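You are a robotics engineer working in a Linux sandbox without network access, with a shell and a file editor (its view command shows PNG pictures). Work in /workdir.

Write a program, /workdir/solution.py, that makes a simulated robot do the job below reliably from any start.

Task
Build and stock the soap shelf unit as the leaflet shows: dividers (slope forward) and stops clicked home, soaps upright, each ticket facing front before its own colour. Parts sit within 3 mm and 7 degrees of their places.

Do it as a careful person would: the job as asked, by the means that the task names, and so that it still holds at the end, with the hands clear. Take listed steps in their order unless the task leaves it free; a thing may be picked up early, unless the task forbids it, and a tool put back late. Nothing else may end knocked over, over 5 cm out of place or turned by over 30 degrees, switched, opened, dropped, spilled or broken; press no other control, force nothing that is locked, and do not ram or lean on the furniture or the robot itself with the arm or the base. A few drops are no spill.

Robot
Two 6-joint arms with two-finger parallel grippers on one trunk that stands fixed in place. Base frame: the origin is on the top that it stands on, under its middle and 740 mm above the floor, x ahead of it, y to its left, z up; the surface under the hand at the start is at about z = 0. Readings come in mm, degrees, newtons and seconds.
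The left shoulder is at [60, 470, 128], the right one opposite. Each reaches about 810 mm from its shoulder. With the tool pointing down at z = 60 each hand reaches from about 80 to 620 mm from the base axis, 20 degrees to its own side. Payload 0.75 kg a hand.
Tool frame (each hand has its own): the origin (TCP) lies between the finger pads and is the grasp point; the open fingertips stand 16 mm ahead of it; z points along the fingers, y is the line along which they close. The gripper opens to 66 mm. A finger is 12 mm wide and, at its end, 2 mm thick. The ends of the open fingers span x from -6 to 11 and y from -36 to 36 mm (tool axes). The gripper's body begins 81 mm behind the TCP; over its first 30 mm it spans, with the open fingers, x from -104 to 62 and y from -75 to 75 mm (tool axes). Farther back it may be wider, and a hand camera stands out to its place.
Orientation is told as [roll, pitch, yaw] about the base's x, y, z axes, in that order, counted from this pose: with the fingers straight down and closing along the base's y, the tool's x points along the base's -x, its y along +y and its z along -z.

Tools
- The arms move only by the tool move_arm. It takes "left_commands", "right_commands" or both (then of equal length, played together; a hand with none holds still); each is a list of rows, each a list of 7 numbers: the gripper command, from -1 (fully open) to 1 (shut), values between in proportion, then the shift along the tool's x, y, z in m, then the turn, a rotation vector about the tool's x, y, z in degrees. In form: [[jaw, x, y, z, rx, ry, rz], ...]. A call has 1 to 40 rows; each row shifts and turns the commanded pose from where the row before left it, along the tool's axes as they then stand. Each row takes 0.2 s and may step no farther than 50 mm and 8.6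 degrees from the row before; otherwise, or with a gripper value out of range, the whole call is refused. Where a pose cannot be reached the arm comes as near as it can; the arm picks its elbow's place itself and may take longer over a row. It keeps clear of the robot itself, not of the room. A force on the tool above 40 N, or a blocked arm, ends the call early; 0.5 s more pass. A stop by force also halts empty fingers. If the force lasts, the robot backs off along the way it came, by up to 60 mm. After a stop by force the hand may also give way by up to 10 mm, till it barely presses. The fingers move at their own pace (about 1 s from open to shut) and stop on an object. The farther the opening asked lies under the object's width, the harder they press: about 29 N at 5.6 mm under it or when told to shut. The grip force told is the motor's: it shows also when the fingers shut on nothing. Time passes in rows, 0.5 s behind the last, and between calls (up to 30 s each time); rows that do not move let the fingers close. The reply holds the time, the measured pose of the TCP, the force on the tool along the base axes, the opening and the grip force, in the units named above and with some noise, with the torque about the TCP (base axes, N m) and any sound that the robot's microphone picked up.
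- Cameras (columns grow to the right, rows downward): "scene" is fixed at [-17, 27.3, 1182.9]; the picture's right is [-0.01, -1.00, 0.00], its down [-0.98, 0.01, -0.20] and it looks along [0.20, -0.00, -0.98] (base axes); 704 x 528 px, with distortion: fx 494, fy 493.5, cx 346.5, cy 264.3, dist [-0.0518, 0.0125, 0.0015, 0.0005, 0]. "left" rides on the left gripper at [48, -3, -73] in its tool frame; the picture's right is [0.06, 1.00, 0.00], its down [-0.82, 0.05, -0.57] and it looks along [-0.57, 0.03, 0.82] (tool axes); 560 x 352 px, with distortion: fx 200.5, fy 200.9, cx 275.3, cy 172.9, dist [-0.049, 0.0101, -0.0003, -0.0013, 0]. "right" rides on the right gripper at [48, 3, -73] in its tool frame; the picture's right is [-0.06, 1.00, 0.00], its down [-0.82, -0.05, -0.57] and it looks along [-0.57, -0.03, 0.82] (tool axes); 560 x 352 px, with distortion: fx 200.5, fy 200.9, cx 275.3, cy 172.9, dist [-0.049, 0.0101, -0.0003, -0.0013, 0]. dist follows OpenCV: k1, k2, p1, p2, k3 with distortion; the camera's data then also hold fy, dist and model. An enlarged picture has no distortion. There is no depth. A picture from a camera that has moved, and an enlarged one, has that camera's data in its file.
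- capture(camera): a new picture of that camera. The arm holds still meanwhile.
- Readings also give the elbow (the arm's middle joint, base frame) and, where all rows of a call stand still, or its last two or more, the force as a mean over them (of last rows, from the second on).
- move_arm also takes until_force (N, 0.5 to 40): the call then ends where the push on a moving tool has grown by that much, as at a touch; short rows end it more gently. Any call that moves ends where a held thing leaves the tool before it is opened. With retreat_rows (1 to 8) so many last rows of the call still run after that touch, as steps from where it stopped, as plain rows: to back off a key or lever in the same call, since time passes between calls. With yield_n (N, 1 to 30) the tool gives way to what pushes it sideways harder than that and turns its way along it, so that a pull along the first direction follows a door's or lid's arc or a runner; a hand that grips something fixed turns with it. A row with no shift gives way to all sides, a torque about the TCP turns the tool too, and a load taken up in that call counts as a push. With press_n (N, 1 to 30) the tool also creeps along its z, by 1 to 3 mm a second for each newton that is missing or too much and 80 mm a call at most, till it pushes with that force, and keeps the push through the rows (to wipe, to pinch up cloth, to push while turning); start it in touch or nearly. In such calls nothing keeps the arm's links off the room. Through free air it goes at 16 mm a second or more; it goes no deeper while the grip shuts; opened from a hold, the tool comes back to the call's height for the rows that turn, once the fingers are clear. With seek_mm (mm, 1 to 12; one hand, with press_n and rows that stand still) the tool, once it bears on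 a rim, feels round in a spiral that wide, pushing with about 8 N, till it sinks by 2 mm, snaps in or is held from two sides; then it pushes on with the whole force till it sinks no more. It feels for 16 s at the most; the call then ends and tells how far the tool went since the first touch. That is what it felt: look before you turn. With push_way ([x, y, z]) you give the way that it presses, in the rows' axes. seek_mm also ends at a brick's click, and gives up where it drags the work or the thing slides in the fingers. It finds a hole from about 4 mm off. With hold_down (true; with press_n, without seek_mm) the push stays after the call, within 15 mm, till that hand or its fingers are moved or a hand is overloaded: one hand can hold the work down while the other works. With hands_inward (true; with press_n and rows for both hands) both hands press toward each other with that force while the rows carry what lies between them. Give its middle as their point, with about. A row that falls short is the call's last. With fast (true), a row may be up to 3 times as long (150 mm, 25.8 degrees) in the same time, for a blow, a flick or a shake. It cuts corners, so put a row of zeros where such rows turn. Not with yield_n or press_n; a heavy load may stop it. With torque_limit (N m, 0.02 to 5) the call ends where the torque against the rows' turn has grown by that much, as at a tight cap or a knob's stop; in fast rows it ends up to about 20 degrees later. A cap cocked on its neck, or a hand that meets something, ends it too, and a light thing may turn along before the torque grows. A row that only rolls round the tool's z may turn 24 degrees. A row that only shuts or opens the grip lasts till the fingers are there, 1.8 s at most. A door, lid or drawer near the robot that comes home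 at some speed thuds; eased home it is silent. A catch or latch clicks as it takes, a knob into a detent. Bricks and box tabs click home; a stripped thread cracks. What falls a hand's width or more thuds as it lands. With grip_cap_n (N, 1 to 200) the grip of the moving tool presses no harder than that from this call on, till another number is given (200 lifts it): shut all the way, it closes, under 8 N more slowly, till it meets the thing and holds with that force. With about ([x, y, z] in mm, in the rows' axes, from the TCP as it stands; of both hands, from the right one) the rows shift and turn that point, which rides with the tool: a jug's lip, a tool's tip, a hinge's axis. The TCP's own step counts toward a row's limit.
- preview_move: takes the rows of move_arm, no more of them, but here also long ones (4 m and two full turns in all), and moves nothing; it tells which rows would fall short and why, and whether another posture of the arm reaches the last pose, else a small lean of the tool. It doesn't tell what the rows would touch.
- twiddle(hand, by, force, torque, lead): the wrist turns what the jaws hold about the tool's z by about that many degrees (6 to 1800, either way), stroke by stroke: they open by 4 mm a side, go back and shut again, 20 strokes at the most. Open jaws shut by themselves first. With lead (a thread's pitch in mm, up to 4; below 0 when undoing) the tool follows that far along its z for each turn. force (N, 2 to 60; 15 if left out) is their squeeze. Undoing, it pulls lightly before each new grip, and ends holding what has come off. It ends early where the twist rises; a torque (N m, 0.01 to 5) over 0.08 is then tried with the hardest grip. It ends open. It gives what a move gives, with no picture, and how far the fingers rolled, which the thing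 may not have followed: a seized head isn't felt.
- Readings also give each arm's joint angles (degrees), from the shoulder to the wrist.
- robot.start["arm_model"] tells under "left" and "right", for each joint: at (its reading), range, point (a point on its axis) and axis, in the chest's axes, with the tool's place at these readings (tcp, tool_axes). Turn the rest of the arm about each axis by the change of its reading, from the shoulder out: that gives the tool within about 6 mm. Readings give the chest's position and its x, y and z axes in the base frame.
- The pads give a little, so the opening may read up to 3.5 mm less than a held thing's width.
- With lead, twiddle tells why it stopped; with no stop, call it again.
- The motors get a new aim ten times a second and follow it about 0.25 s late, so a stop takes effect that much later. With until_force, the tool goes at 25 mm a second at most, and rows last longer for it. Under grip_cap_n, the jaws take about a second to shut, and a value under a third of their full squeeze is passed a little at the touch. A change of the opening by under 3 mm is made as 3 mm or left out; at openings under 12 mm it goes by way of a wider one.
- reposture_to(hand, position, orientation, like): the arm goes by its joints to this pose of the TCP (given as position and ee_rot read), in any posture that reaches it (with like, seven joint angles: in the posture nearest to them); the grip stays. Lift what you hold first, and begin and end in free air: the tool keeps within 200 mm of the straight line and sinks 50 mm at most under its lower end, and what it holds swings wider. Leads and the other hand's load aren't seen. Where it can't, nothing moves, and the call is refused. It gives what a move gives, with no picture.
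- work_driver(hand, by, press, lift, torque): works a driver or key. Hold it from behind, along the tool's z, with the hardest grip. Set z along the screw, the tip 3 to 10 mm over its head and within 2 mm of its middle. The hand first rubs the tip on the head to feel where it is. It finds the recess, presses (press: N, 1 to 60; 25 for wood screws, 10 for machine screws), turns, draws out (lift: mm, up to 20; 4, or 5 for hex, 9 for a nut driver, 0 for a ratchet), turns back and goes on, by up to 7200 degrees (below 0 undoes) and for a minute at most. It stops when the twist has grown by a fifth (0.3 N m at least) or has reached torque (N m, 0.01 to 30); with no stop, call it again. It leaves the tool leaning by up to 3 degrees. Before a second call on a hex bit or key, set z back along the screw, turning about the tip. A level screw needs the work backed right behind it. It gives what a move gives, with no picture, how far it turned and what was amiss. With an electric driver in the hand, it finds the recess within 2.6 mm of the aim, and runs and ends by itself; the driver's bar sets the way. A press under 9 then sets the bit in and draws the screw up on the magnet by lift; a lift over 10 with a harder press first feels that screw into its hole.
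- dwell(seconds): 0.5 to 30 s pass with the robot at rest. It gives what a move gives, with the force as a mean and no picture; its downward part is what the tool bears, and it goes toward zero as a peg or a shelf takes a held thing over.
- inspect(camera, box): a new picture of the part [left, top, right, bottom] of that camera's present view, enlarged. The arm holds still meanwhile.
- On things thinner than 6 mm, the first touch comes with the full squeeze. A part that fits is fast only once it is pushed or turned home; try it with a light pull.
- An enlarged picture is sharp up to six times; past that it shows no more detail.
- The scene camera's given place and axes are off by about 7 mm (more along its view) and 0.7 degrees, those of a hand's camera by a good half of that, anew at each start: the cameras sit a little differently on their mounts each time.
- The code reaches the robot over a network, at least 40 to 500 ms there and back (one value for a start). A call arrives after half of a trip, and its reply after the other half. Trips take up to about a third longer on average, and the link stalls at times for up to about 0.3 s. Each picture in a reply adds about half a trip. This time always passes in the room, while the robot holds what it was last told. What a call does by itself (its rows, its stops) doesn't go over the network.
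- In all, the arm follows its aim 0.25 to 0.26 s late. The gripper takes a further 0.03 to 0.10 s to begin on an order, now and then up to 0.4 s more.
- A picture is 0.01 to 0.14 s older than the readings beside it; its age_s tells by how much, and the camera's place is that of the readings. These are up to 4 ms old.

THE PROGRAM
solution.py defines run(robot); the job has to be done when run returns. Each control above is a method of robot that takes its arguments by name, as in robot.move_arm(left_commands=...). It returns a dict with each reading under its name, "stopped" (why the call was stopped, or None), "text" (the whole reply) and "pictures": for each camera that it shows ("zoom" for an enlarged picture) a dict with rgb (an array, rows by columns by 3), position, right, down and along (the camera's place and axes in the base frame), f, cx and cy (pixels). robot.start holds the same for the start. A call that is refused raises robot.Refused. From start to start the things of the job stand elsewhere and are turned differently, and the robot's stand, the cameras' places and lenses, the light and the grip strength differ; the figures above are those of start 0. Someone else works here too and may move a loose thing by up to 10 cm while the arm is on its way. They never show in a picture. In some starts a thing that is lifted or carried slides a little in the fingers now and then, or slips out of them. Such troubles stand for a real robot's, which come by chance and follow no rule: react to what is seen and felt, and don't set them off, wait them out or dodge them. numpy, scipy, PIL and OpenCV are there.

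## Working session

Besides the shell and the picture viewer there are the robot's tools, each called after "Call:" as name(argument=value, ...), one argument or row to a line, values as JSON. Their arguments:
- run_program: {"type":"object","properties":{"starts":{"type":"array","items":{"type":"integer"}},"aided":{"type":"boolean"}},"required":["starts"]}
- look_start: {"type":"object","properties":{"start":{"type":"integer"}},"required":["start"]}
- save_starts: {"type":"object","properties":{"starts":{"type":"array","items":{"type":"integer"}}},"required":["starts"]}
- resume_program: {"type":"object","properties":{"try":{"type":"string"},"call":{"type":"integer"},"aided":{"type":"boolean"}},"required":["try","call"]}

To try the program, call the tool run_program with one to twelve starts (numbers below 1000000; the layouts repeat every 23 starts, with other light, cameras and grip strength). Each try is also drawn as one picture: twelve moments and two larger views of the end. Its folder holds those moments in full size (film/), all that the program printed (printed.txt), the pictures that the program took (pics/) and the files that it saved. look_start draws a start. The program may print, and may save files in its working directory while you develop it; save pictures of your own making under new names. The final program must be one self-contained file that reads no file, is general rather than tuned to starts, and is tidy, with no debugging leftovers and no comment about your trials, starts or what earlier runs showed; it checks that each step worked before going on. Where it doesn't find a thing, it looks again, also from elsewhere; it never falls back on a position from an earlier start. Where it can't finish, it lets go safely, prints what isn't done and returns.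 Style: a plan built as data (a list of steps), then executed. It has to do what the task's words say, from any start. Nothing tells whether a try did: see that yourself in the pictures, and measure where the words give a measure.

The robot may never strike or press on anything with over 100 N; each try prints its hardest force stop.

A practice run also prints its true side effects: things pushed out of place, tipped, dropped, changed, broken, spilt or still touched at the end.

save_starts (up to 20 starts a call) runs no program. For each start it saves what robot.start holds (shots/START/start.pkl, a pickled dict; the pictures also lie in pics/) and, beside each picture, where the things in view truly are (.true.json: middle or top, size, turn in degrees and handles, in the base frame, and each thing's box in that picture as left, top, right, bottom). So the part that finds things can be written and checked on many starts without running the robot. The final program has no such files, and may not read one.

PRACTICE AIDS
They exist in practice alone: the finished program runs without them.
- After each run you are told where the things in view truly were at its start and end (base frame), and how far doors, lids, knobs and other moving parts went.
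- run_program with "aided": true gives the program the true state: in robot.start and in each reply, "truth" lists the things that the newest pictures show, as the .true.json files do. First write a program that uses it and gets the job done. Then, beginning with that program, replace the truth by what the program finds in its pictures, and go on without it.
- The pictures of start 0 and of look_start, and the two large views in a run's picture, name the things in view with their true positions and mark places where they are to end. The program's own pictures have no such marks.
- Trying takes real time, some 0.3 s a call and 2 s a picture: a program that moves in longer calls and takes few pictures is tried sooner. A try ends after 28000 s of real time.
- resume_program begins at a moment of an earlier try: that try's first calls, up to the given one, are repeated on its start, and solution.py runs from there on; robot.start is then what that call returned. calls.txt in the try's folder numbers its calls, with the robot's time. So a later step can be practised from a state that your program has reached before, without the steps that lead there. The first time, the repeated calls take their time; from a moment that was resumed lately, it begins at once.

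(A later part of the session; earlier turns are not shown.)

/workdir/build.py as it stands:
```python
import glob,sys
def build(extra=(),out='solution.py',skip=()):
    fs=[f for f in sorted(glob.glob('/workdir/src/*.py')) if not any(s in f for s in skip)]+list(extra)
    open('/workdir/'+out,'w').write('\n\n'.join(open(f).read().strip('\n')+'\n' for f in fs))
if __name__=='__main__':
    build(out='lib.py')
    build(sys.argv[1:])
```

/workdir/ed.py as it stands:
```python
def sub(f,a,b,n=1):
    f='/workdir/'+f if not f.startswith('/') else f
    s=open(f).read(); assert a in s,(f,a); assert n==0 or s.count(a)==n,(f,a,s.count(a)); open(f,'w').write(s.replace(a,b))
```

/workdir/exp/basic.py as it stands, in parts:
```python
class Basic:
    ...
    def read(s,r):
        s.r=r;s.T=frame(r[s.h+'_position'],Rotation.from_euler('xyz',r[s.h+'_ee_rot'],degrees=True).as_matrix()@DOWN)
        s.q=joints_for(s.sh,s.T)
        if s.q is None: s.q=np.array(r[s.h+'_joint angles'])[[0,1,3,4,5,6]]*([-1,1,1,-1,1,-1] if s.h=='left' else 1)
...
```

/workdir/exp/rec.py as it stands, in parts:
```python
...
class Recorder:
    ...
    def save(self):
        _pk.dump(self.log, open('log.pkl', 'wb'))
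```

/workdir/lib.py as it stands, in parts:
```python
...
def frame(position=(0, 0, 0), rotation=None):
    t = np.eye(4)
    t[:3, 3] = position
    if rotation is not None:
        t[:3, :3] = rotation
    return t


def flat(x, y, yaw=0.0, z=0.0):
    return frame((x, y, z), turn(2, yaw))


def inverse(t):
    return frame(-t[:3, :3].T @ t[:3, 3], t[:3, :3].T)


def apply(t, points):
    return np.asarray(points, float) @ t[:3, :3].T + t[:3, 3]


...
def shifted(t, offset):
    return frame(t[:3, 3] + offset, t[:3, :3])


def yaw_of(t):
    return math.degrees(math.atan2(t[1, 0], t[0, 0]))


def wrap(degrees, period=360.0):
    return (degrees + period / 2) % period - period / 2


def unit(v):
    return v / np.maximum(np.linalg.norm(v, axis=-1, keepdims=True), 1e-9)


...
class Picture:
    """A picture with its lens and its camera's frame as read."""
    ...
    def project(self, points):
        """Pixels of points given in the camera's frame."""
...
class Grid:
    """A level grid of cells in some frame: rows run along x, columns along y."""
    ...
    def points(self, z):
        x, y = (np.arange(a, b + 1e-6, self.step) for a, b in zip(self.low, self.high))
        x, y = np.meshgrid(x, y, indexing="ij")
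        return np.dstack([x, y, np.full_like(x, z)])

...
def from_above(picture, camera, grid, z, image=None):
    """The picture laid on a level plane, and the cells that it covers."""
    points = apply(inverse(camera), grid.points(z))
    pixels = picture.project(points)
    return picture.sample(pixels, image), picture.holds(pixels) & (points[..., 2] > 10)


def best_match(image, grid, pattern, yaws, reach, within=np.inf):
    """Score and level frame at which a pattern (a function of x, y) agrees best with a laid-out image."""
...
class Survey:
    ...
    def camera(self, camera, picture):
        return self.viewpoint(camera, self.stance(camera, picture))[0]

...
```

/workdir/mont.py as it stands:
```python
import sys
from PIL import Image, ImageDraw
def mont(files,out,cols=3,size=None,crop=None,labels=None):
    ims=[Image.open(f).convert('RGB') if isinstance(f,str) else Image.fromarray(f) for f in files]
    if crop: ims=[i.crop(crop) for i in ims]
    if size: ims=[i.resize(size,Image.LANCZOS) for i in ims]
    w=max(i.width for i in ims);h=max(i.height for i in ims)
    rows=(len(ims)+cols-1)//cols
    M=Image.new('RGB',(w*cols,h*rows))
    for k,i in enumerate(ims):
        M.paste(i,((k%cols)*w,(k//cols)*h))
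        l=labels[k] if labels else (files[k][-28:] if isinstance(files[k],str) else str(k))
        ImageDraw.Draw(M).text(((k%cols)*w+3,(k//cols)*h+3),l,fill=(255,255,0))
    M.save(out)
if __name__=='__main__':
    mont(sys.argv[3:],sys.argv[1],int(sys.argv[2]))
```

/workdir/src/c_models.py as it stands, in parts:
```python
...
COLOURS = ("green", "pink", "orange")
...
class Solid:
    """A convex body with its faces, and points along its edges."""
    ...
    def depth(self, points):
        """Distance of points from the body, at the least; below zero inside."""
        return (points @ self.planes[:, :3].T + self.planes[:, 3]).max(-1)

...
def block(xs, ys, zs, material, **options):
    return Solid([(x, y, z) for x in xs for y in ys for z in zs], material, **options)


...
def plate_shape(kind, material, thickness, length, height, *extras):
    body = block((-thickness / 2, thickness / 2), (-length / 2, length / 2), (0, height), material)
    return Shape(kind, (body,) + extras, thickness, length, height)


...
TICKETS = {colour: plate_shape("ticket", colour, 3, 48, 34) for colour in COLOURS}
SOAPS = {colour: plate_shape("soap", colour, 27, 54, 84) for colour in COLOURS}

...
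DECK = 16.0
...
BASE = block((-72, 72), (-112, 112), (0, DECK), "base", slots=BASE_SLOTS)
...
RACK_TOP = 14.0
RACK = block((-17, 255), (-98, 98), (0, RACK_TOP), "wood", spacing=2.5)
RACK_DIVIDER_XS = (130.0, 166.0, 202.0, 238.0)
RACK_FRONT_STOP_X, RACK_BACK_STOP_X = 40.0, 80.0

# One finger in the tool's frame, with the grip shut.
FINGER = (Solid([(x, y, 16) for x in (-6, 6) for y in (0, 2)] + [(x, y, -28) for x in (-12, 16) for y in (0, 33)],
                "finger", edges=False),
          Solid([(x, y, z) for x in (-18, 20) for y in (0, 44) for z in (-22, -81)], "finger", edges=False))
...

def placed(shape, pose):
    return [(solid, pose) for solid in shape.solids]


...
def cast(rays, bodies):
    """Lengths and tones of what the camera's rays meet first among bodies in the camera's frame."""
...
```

View /workdir/m1.png

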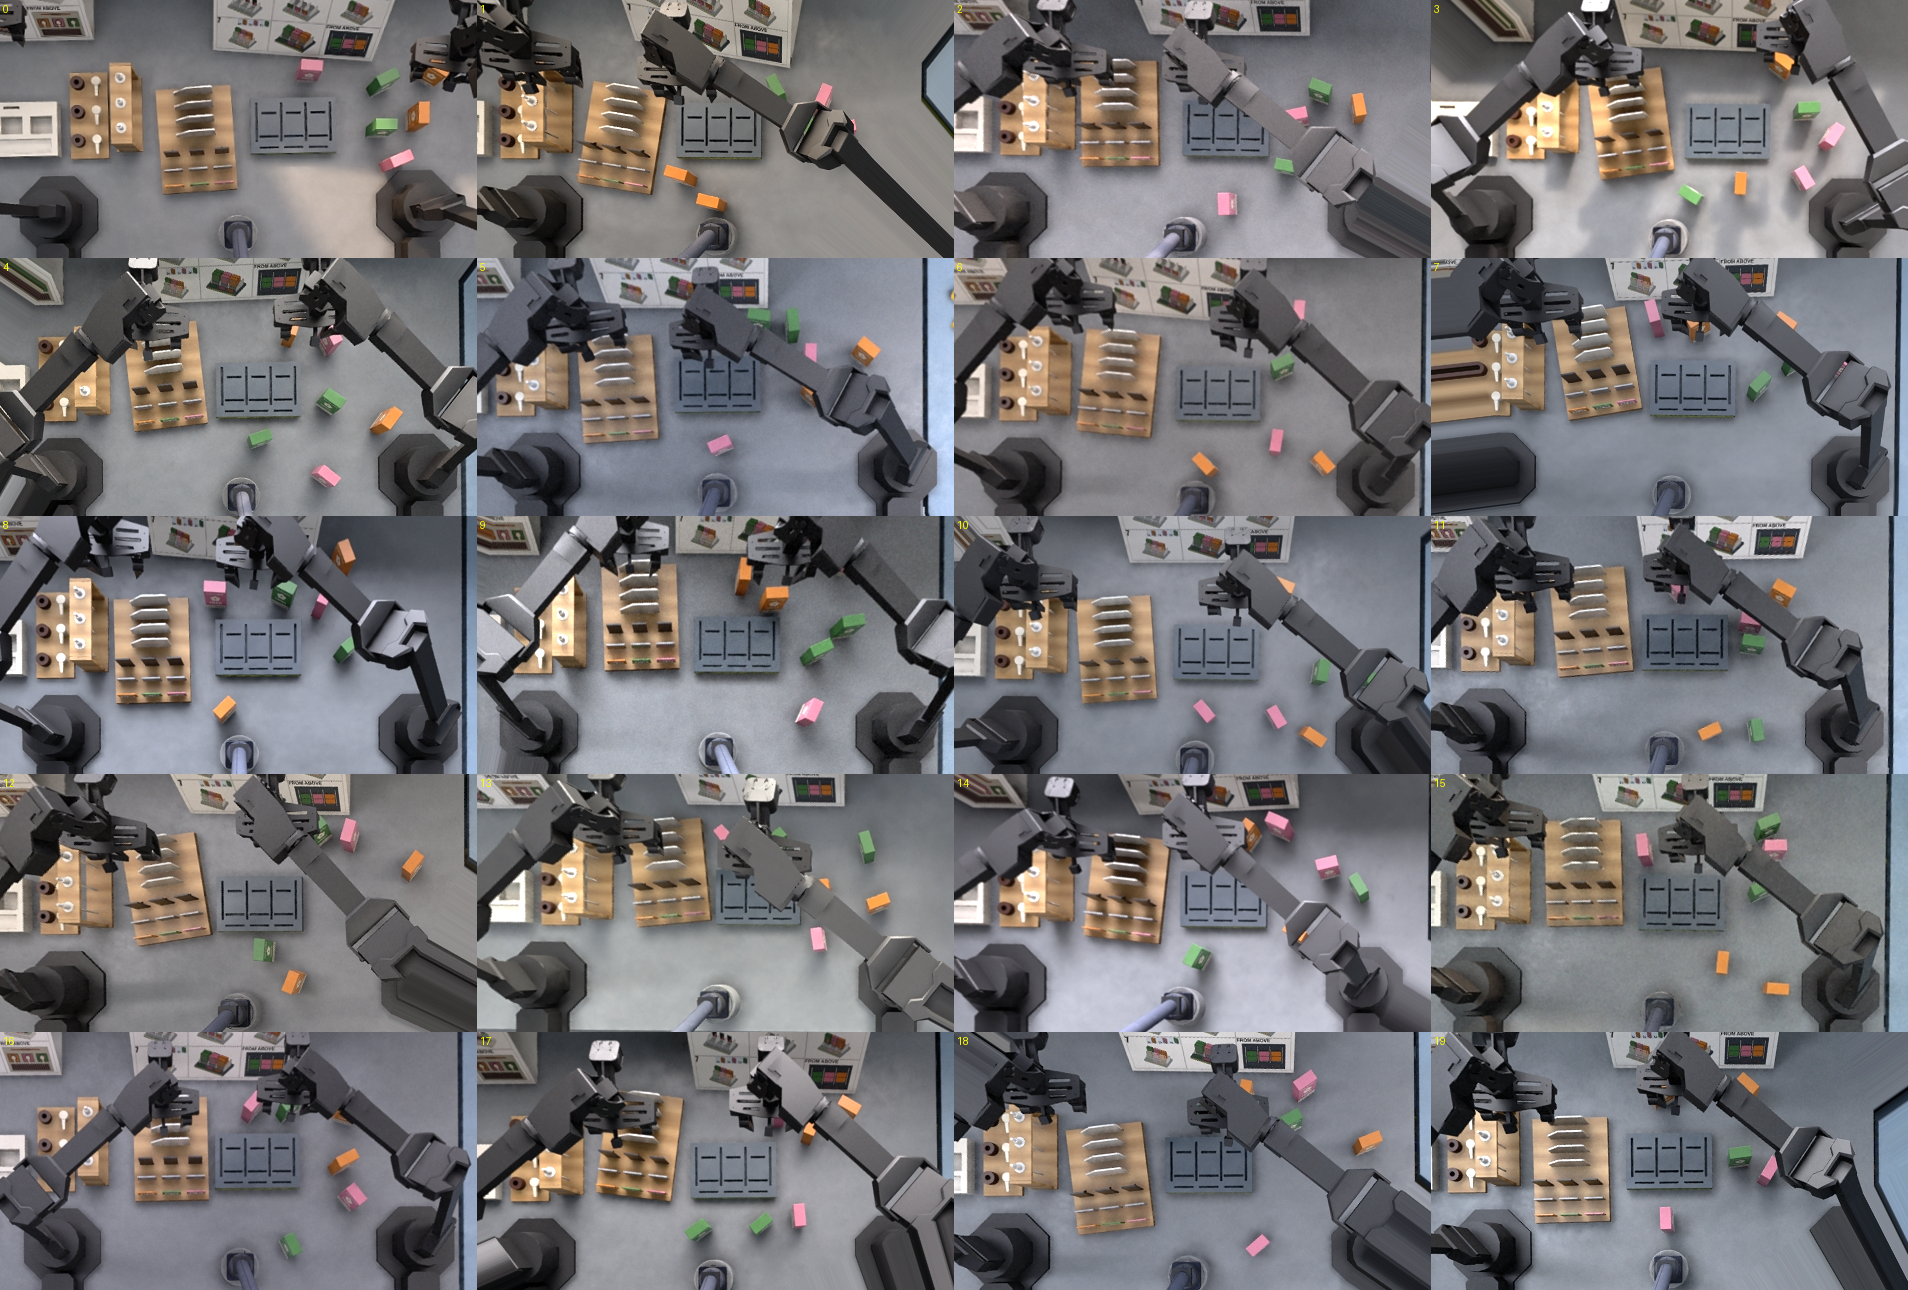

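```bash
cd /workdir; cat > /tmp/s2.py <<'E'
import sys; sys.path.insert(0,'/workdir')
from dev import *; from lib import *
W=np.zeros((500,700,3),np.uint8)
for k in np.arange(-.5,2,.5): cv2.line(W,(int((k+.5)*280),0),(int((k+.5)*280),500),(60,60,60))
for k in np.arange(-1,1.1,.5): cv2.line(W,(0,int((1-k)*250)),(700,int((1-k)*250)),(60,60,60))
for n in range(20):
    s=pickle.load(open(f'shots/{n}/start.pkl','rb'));p=Picture(s['pictures']['scene'])
    im,ok=from_above(p,p.pose,Grid((60,-480),(480,350),2),30,p.rgb)
    px=im[ok].astype(float)+4;med=np.median(px,0);px=px/med*med.mean();L=px.mean(1);k=L>25
    w=(px[:,0]-px[:,2])/L;g=(px[:,1]-(px[:,0]+px[:,2])/2)/L
    x=np.clip((w+.5)*280,0,699).astype(int);y=np.clip((1-g)*250,0,499).astype(int)
    W[y[k],x[k]]=np.clip(px[k],0,255)
Image.fromarray(W).resize((1400,1000),Image.NEAREST).save('m1.png')
print(json.load(open('shots/3/pics/000_scene.true.json')) if 0 else '')
E
python3 /tmp/s2.py; ls shots/3 shots/3/pics
```

```text
shots/3:
pics
start.pkl

shots/3/pics:
000_left.json
000_left.png
000_left.true.json
000_right.json
000_right.png
000_right.true.json
000_scene.json
000_scene.png
000_scene.true.json
```

View /workdir/m1.png

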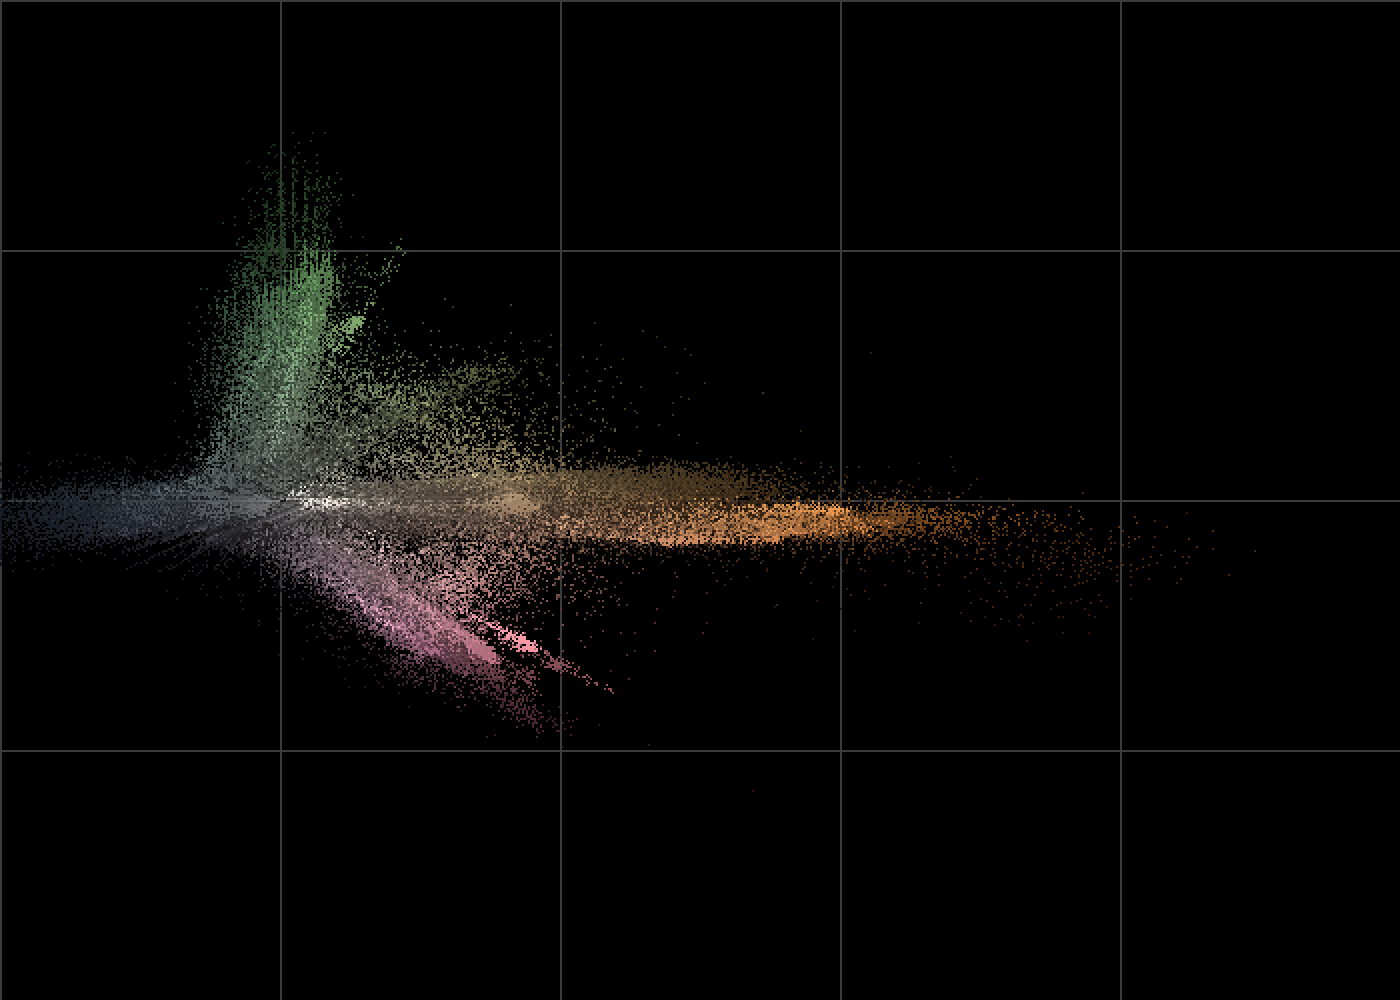

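```bash
cd /workdir; python3 - <<'E'
from ed import sub
f='src/c_models.py'
s=open(f).read()
a=s.index("# One finger in the tool's frame");b=s.index("def placed(")
s=s[:a]+'''

def wedge(material, *sections, **options):
    """Convex body through rectangles (z, xs, ys)."""
    return Solid([(x, y, z) for z, xs, ys in sections for x in xs for y in ys], material, **options)


# The hand in the tool's frame: one finger with the grip shut, and the body behind the fingers.
TIP = 16.0
FINGER_END, FINGER_WAIST = (TIP, (-1.1, 9.1), (0, 1.4)), (-24, (-14.8, 17.2), (3.9, 19.5))
FINGER_ROOT = wedge("finger", (-22, (-15, 18), (3.7, 20)), (-50, (-27, 28), (6.5, 37)), (-81, (-27, 28), (9, 42)), spacing=4)
FINGER_SEEN = (wedge("black", FINGER_END, FINGER_WAIST, spacing=1.0), FINGER_ROOT)
FINGER = (wedge("finger", (TIP, (-6, 10), (-0.4, 2.2)), (-24, (-16, 18), (3.3, 20.3)), spacing=3), FINGER_ROOT)
HAND_BODY = (block((-104, 62), (-75, 75), (-200, -81), "finger", spacing=10),
             block((34, 62), (-16, 16), (-81, -66), "finger", spacing=8))


def fingers(opening, solids=FINGER):
    """Both fingers as (solid, frame in the tool)."""
    sides = frame((0, opening / 2, 0)), frame((0, -opening / 2, 0), np.diag([1.0, -1.0, 1.0]))
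    return [(solid, side) for side in sides for solid in solids]


def hand(opening):
    return fingers(opening) + [(solid, np.eye(4)) for solid in HAND_BODY]


'''+s[b:]
s=s.replace("RACK_FRONT_STOP_X, RACK_BACK_STOP_X = 40.0, 80.0\n\n\n\n","RACK_FRONT_STOP_X, RACK_BACK_STOP_X = 40.0, 80.0\n\n\n")
s=s.replace('SOAPS = {colour: plate_shape("soap", colour, 27, 54, 84) for colour in COLOURS}','''SOAP_BANDS = [block(xs, (-26.9, 26.9), (0, 12), "white") for xs in ((-13.55, -13.3), (13.3, 13.55))]
SOAPS = {colour: plate_shape("soap", colour, 27, 54, 84, *SOAP_BANDS) for colour in COLOURS}''')
open(f,'w').write(s)
E
cat > src/f_finding.py <<'E'
# ---------------------------------------------------------------- finding things roughly

BENCH = Grid((-40, -640), (640, 560), 2.0)


def ramp(values, zero, one):
    return np.clip((values - zero) / (one - zero), 0, 1).astype(np.float32)


def likeness(picture):
    """For each colour, how surely each pixel has it (0 to 1), with the camera's cast taken out."""
    warm, green = (picture.tones[..., i] / (picture.tones[..., 0] + 5) for i in (1, 2))
    grey = (np.abs(warm) < 0.35) & (np.abs(green) < 0.12)
    if grey.mean() > 0.1:
        warm, green = warm - np.median(warm[grey]), green - np.median(green[grey])
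    level = 1 - ramp(np.abs(green), 0.1, 0.2)
    return {"green": ramp(green - 0.3 * np.abs(warm), 0.05, 0.2), "pink": ramp(-green - 0.12 * np.abs(warm), 0.04, 0.14),
            "orange": ramp(warm, 0.3, 0.6) * level, "wood": ramp(warm, 0.15, 0.35) * level}


def contrast_pattern(inside, around):
    return inside / inside.sum() - around / around.sum()


def slot_pattern(x, y):
    slots = np.any([(abs(x - a) < w + 0.5) & (abs(y - b) < n + 0.5) for a, b, w, n in BASE.slots], 0)
    return contrast_pattern(slots, (abs(x) < 70) & (abs(y) < 110) & ~slots)


def board_pattern(x, y):
    (x0, y0), (x1, y1) = RACK.corners.min(0)[:2], RACK.corners.max(0)[:2]
    outside = np.maximum(np.maximum(x0 - x, x - x1), np.maximum(y0 - y, y - y1))
    return contrast_pattern((outside < 0) & (outside > -25), (outside > 0) & (outside < 20))


def find_base(picture, camera, grid, yaws, within=np.inf, screens=()):
    """Score and frame of the base's pattern of dark slots."""
    light, covered = from_above(picture, camera, grid, DECK, picture.tones[..., 0])
    rays = unit(apply(inverse(camera), grid.points(DECK))).reshape(-1, 3)
    covered &= np.isinf(cast(rays, screens)[0]).reshape(covered.shape)
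    light = np.log(np.where(covered, light, np.median(light))).astype(np.float32)
    dark = np.clip(cv2.morphologyEx(light, cv2.MORPH_BLACKHAT, np.ones((7, 7))), 0, 0.6)
    return best_match(dark * covered, grid, slot_pattern, yaws, 135, within)


def find_rack(picture, camera, passed=()):
    """Score and frame of a wooden board of the rack's size, away from the frames already passed over."""
    grid = Grid(BENCH.low, BENCH.high, 4.0)
    wood, covered = from_above(picture, camera, grid, RACK_TOP, likeness(picture)["wood"])
    for pose in passed:
        covered &= RACK.depth(apply(inverse(pose), grid.points(RACK_TOP / 2))) > 10
    return best_match(wood * covered, grid, board_pattern, np.arange(-30, 31, 2), 300)


def outline(picture, pose, solid):
    """Corner pixels of a convex body's outline; pose is its frame in the camera."""
    return cv2.convexHull(picture.project(apply(pose, solid.corners)).astype(np.float32))[:, 0]


def filled(polygon, size):
    mask = np.zeros(size[::-1], np.uint8)
    return cv2.fillConvexPoly(mask, np.round(polygon * 16).astype(np.int32), 1, shift=4).astype(np.float32)


def point_at(picture, camera, pixel, z):
    """The point at height z that a pixel shows."""
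    ray = camera[:3, :3] @ picture.rays(pixel)
    return camera[:3, 3] + ray * (z - camera[2, 3]) / min(ray[2], -1e-3)


def match_outline(picture, camera, image, pixel, solid, rests):
    """Gain, fill and frame of the rest, near a pixel, in which a body's outline covers most of an image."""
    best = (-np.inf, 0.0, None)
    for rest in rests:
        centre = apply(rest, solid.corners).mean(0)
        pose = shifted(rest, point_at(picture, camera, pixel, centre[2]) - centre)
        polygon = outline(picture, inverse(camera) @ pose, solid)
        corner, size = np.floor(polygon.min(0)), np.ceil(np.ptp(polygon, axis=0)).astype(int) + 2
        if size.max() > picture.size.max():
            continue
        pattern, room = filled(polygon - corner, size), int(size.max() * 0.5)
        window = cv2.warpAffine(2 * image - 1, np.c_[np.eye(2), room - corner], tuple(size + 2 * room), borderValue=-0.3)
        _, gain, _, spot = cv2.minMaxLoc(cv2.matchTemplate(window, pattern, cv2.TM_CCORR))
        if gain > best[0]:
            place = point_at(picture, camera, pixel + np.subtract(spot, room), centre[2])
            best = (gain, (gain / pattern.sum() + 1) / 2, shifted(rest, place - centre))
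    return best


def find_coloured(picture, camera, image, solid, rests, most=8):
    """Frames at which a body's outline is filled with a colour and stands free of it."""
    image, untried, found = image.copy(), image.copy(), []
    for _ in range(most):
        _, strength, _, pixel = cv2.minMaxLoc(cv2.blur(untried, (9, 9)))
        if strength < 0.55:
            break
        _, fill, pose = match_outline(picture, camera, image, np.array(pixel, float), solid, rests)
        if pose is not None:
            middle = picture.project(apply(inverse(camera) @ pose, solid.corners.mean(0)))
            _, fill, pose = match_outline(picture, camera, image, middle, solid, rests)
        cv2.circle(untried, pixel, 8, 0, -1)
        if pose is None:
            continue
        polygon = outline(picture, inverse(camera) @ pose, solid)
        inside, near, far = (filled(polygon.mean(0) + (polygon - polygon.mean(0)) * k, picture.size) for k in (1, 1.2, 1.6))
        untried *= 1 - near
        if fill > 0.62 and np.sum(image * (far - near)) < 0.4 * np.sum(far - near):
            found.append((fill, pose))
            image *= 1 - inside
    return found
E
python3 build.py
cat > /tmp/s3.py <<'E'
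import sys,time; sys.path.insert(0,'/workdir')
from dev import *; from lib import *
ims=[];C=pickle.load(open('coarse.pkl','rb'))
UP=[flat(0,0,y) for y in range(0,180,10)]
for n in range(20):
    s=pickle.load(open(f'shots/{n}/start.pkl','rb'));p=Picture(s['pictures']['scene']);t=time.time()
    tr=json.load(open(f'shots/{n}/pics/000_scene.true.json'));tr=tr if isinstance(tr,list) else tr['things']
    sb,B=find_base(p,p.pose,BENCH,np.arange(-20,21,2));sr,R=find_rack(p,p.pose);t1=time.time()
    g=[x for x in tr if x['name']=='green price ticket']
    o=f"{n} base {sb:.2f} {B[:2,3]} rack {sr:.2f} {(R[:2,3]-g[0]['centre'][:2],round(yaw_of(R)-wrap(g[0]['yaw']+90,180))) if g else ''} t {t1-t:.1f}"
    Lk=likeness(p);im=p.rgb.copy()
    px=np.dstack(np.meshgrid(np.arange(p.size[0]),np.arange(p.size[1]))).astype(float);ray=p.rays(px)@p.pose[:3,:3].T;P=p.pose[:3,3]+ray*((40-p.pose[2,3])/ray[...,2])[...,None]
    Pr=apply(inverse(R),P)
    ok=(P[...,0]>0)&(P[...,0]<560)&(P[...,1]>-620)&(Pr[...,1]<100)&~((abs(Pr[...,1])<110)&(Pr[...,0]>-30)&(Pr[...,0]<270))
    for c in COLOURS:
        for fill,T in find_coloured(p,p.pose,(Lk[c]*ok).astype(np.float32),SOAPS[c].solids[0],UP):
            cv2.polylines(im,[np.round(outline(p,inverse(p.pose)@T,SOAPS[c].solids[0])).astype(np.int32)],True,(255,255,0))
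            m=[(np.hypot(*(T[:2,3]-x['centre'][:2])),wrap(yaw_of(T)-x['yaw']-90,180)) for x in tr if x['name']==c+' soap carton']
            m=min(m) if m else (99,0);o+=f" {c[0]}{fill:.2f}:{m[0]:.0f}/{m[1]:.0f}"
    print(o,f'{time.time()-t1:.1f}');ims.append(im[:400])
mont(ims[:12],'/workdir/m1.png',3)
E
python3 /tmp/s3.py
```

```text
0 base 0.49 [ 298. -146.] rack 0.84 (array([8., 3.]), 1) t 0.2 g0.76:19/2 g0.81:20/5 p0.85:21/5 p0.95:17/-2 o0.83:22/-9 0.5
1 base 0.55 [286.  -6.] rack 0.78 (array([ 3., -9.]), -1) t 0.2 o0.86:7/-4 o0.90:6/-7 0.4
2 base 0.40 [290. -84.] rack 0.65 (array([ 9., 19.]), -1) t 0.2 g0.80:13/9 g0.65:25/-10 p0.83:19/-2 o0.82:10/-1 0.3
3 base 0.50 [ 282. -152.] rack 0.77 (array([-4., -1.]), 0) t 0.2 g0.90:3/1 g0.72:5/7 p0.88:8/2 p0.84:6/-2 o0.77:5/7 o0.92:4/3 0.4
4 base 0.50 [282. -56.] rack 0.67 (array([-8., -4.]), 0) t 0.2 g0.79:9/-4 g0.80:6/2 p0.85:8/-1 o0.85:7/-3 0.4
5 base 0.46 [296.  -4.] rack 0.76 (array([ 5., -7.]), 1) t 0.1 g0.88:19/-6 p0.86:13/-3 o0.80:24/10 0.4
6 base 0.48 [272. -66.] rack 0.83 (array([-10., -17.]), -1) t 0.2 g0.76:20/-4 p0.96:17/-2 o0.86:16/-4 o0.79:19/-2 0.3
7 base 0.52 [286. -62.] rack 0.77 (array([  2., -11.]), 0) t 0.1 g0.82:12/4 p0.93:13/4 0.3
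8 base 0.50 [284. -54.] rack 0.79 (array([-6., -1.]), -1) t 0.2 g0.71:5/11 g0.69:5/8 p0.84:7/4 p0.63:3/5 o0.71:12/-1 o0.78:2/5 0.3
9 base 0.48 [290. -60.] rack 0.80 (array([ 5., -7.]), 0) t 0.1 g0.84:13/1 g0.87:13/5 p0.87:14/4 o0.73:16/4 o0.83:16/7 0.2
10 base 0.50 [268. -62.] rack 0.82 (array([-13., -12.]), -1) t 0.1 g0.77:23/0 p0.96:19/-1 p0.88:21/-2 o0.87:22/3 0.4
11 base 0.49 [296. -40.] rack 0.74 (array([10.,  8.]), 1) t 0.1 g0.80:15/9 g0.83:11/1 p0.66:13/-13 o0.75:14/-2 o0.89:12/5 0.3
12 base 0.52 [284. -50.] rack 0.74 (array([-2., -8.]), 1) t 0.2 g0.80:2/-5 p0.87:5/-4 o0.80:2/2 o0.83:6/8 0.3
13 base 0.36 [ 302. -108.] rack 0.75 (array([ 18., -15.]), 0) t 0.1 g0.83:20/3 p0.86:19/1 o0.76:20/9 0.2
14 base 0.46 [298. -76.] rack 0.68 (array([12., 23.]), 0) t 0.1 g0.77:30/9 g0.85:22/-2 p0.88:28/4 p0.81:27/-5 0.3
15 base 0.48 [288. -32.] rack 0.74 (array([ 7., 19.]), 0) t 0.2 g0.79:15/8 p0.88:22/3 p0.71:15/-1 o0.92:14/4 o0.92:17/5 0.3
16 base 0.51 [288. -52.] rack 0.63 (array([ 2., -1.]), -1) t 0.2 g0.78:10/-6 p0.79:10/11 p0.78:8/21 o0.83:8/3 0.4
17 base 0.49 [264. -46.] rack 0.64 (array([-25.,   6.]), -1) t 0.1 g0.87:22/4 g0.94:18/1 p0.89:18/-5 o0.63:23/3 0.4
18 base 0.48 [276. -40.] rack 0.74 (array([-13.,   8.]), 1) t 0.1 p0.87:7/5 p0.97:11/-1 o0.83:3/-1 0.3
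19 base 0.51 [288.   2.] rack 0.84 (array([1., 1.]), 1) t 0.1 g0.82:10/3 p0.87:5/-2 p0.92:7/1 0.3
```

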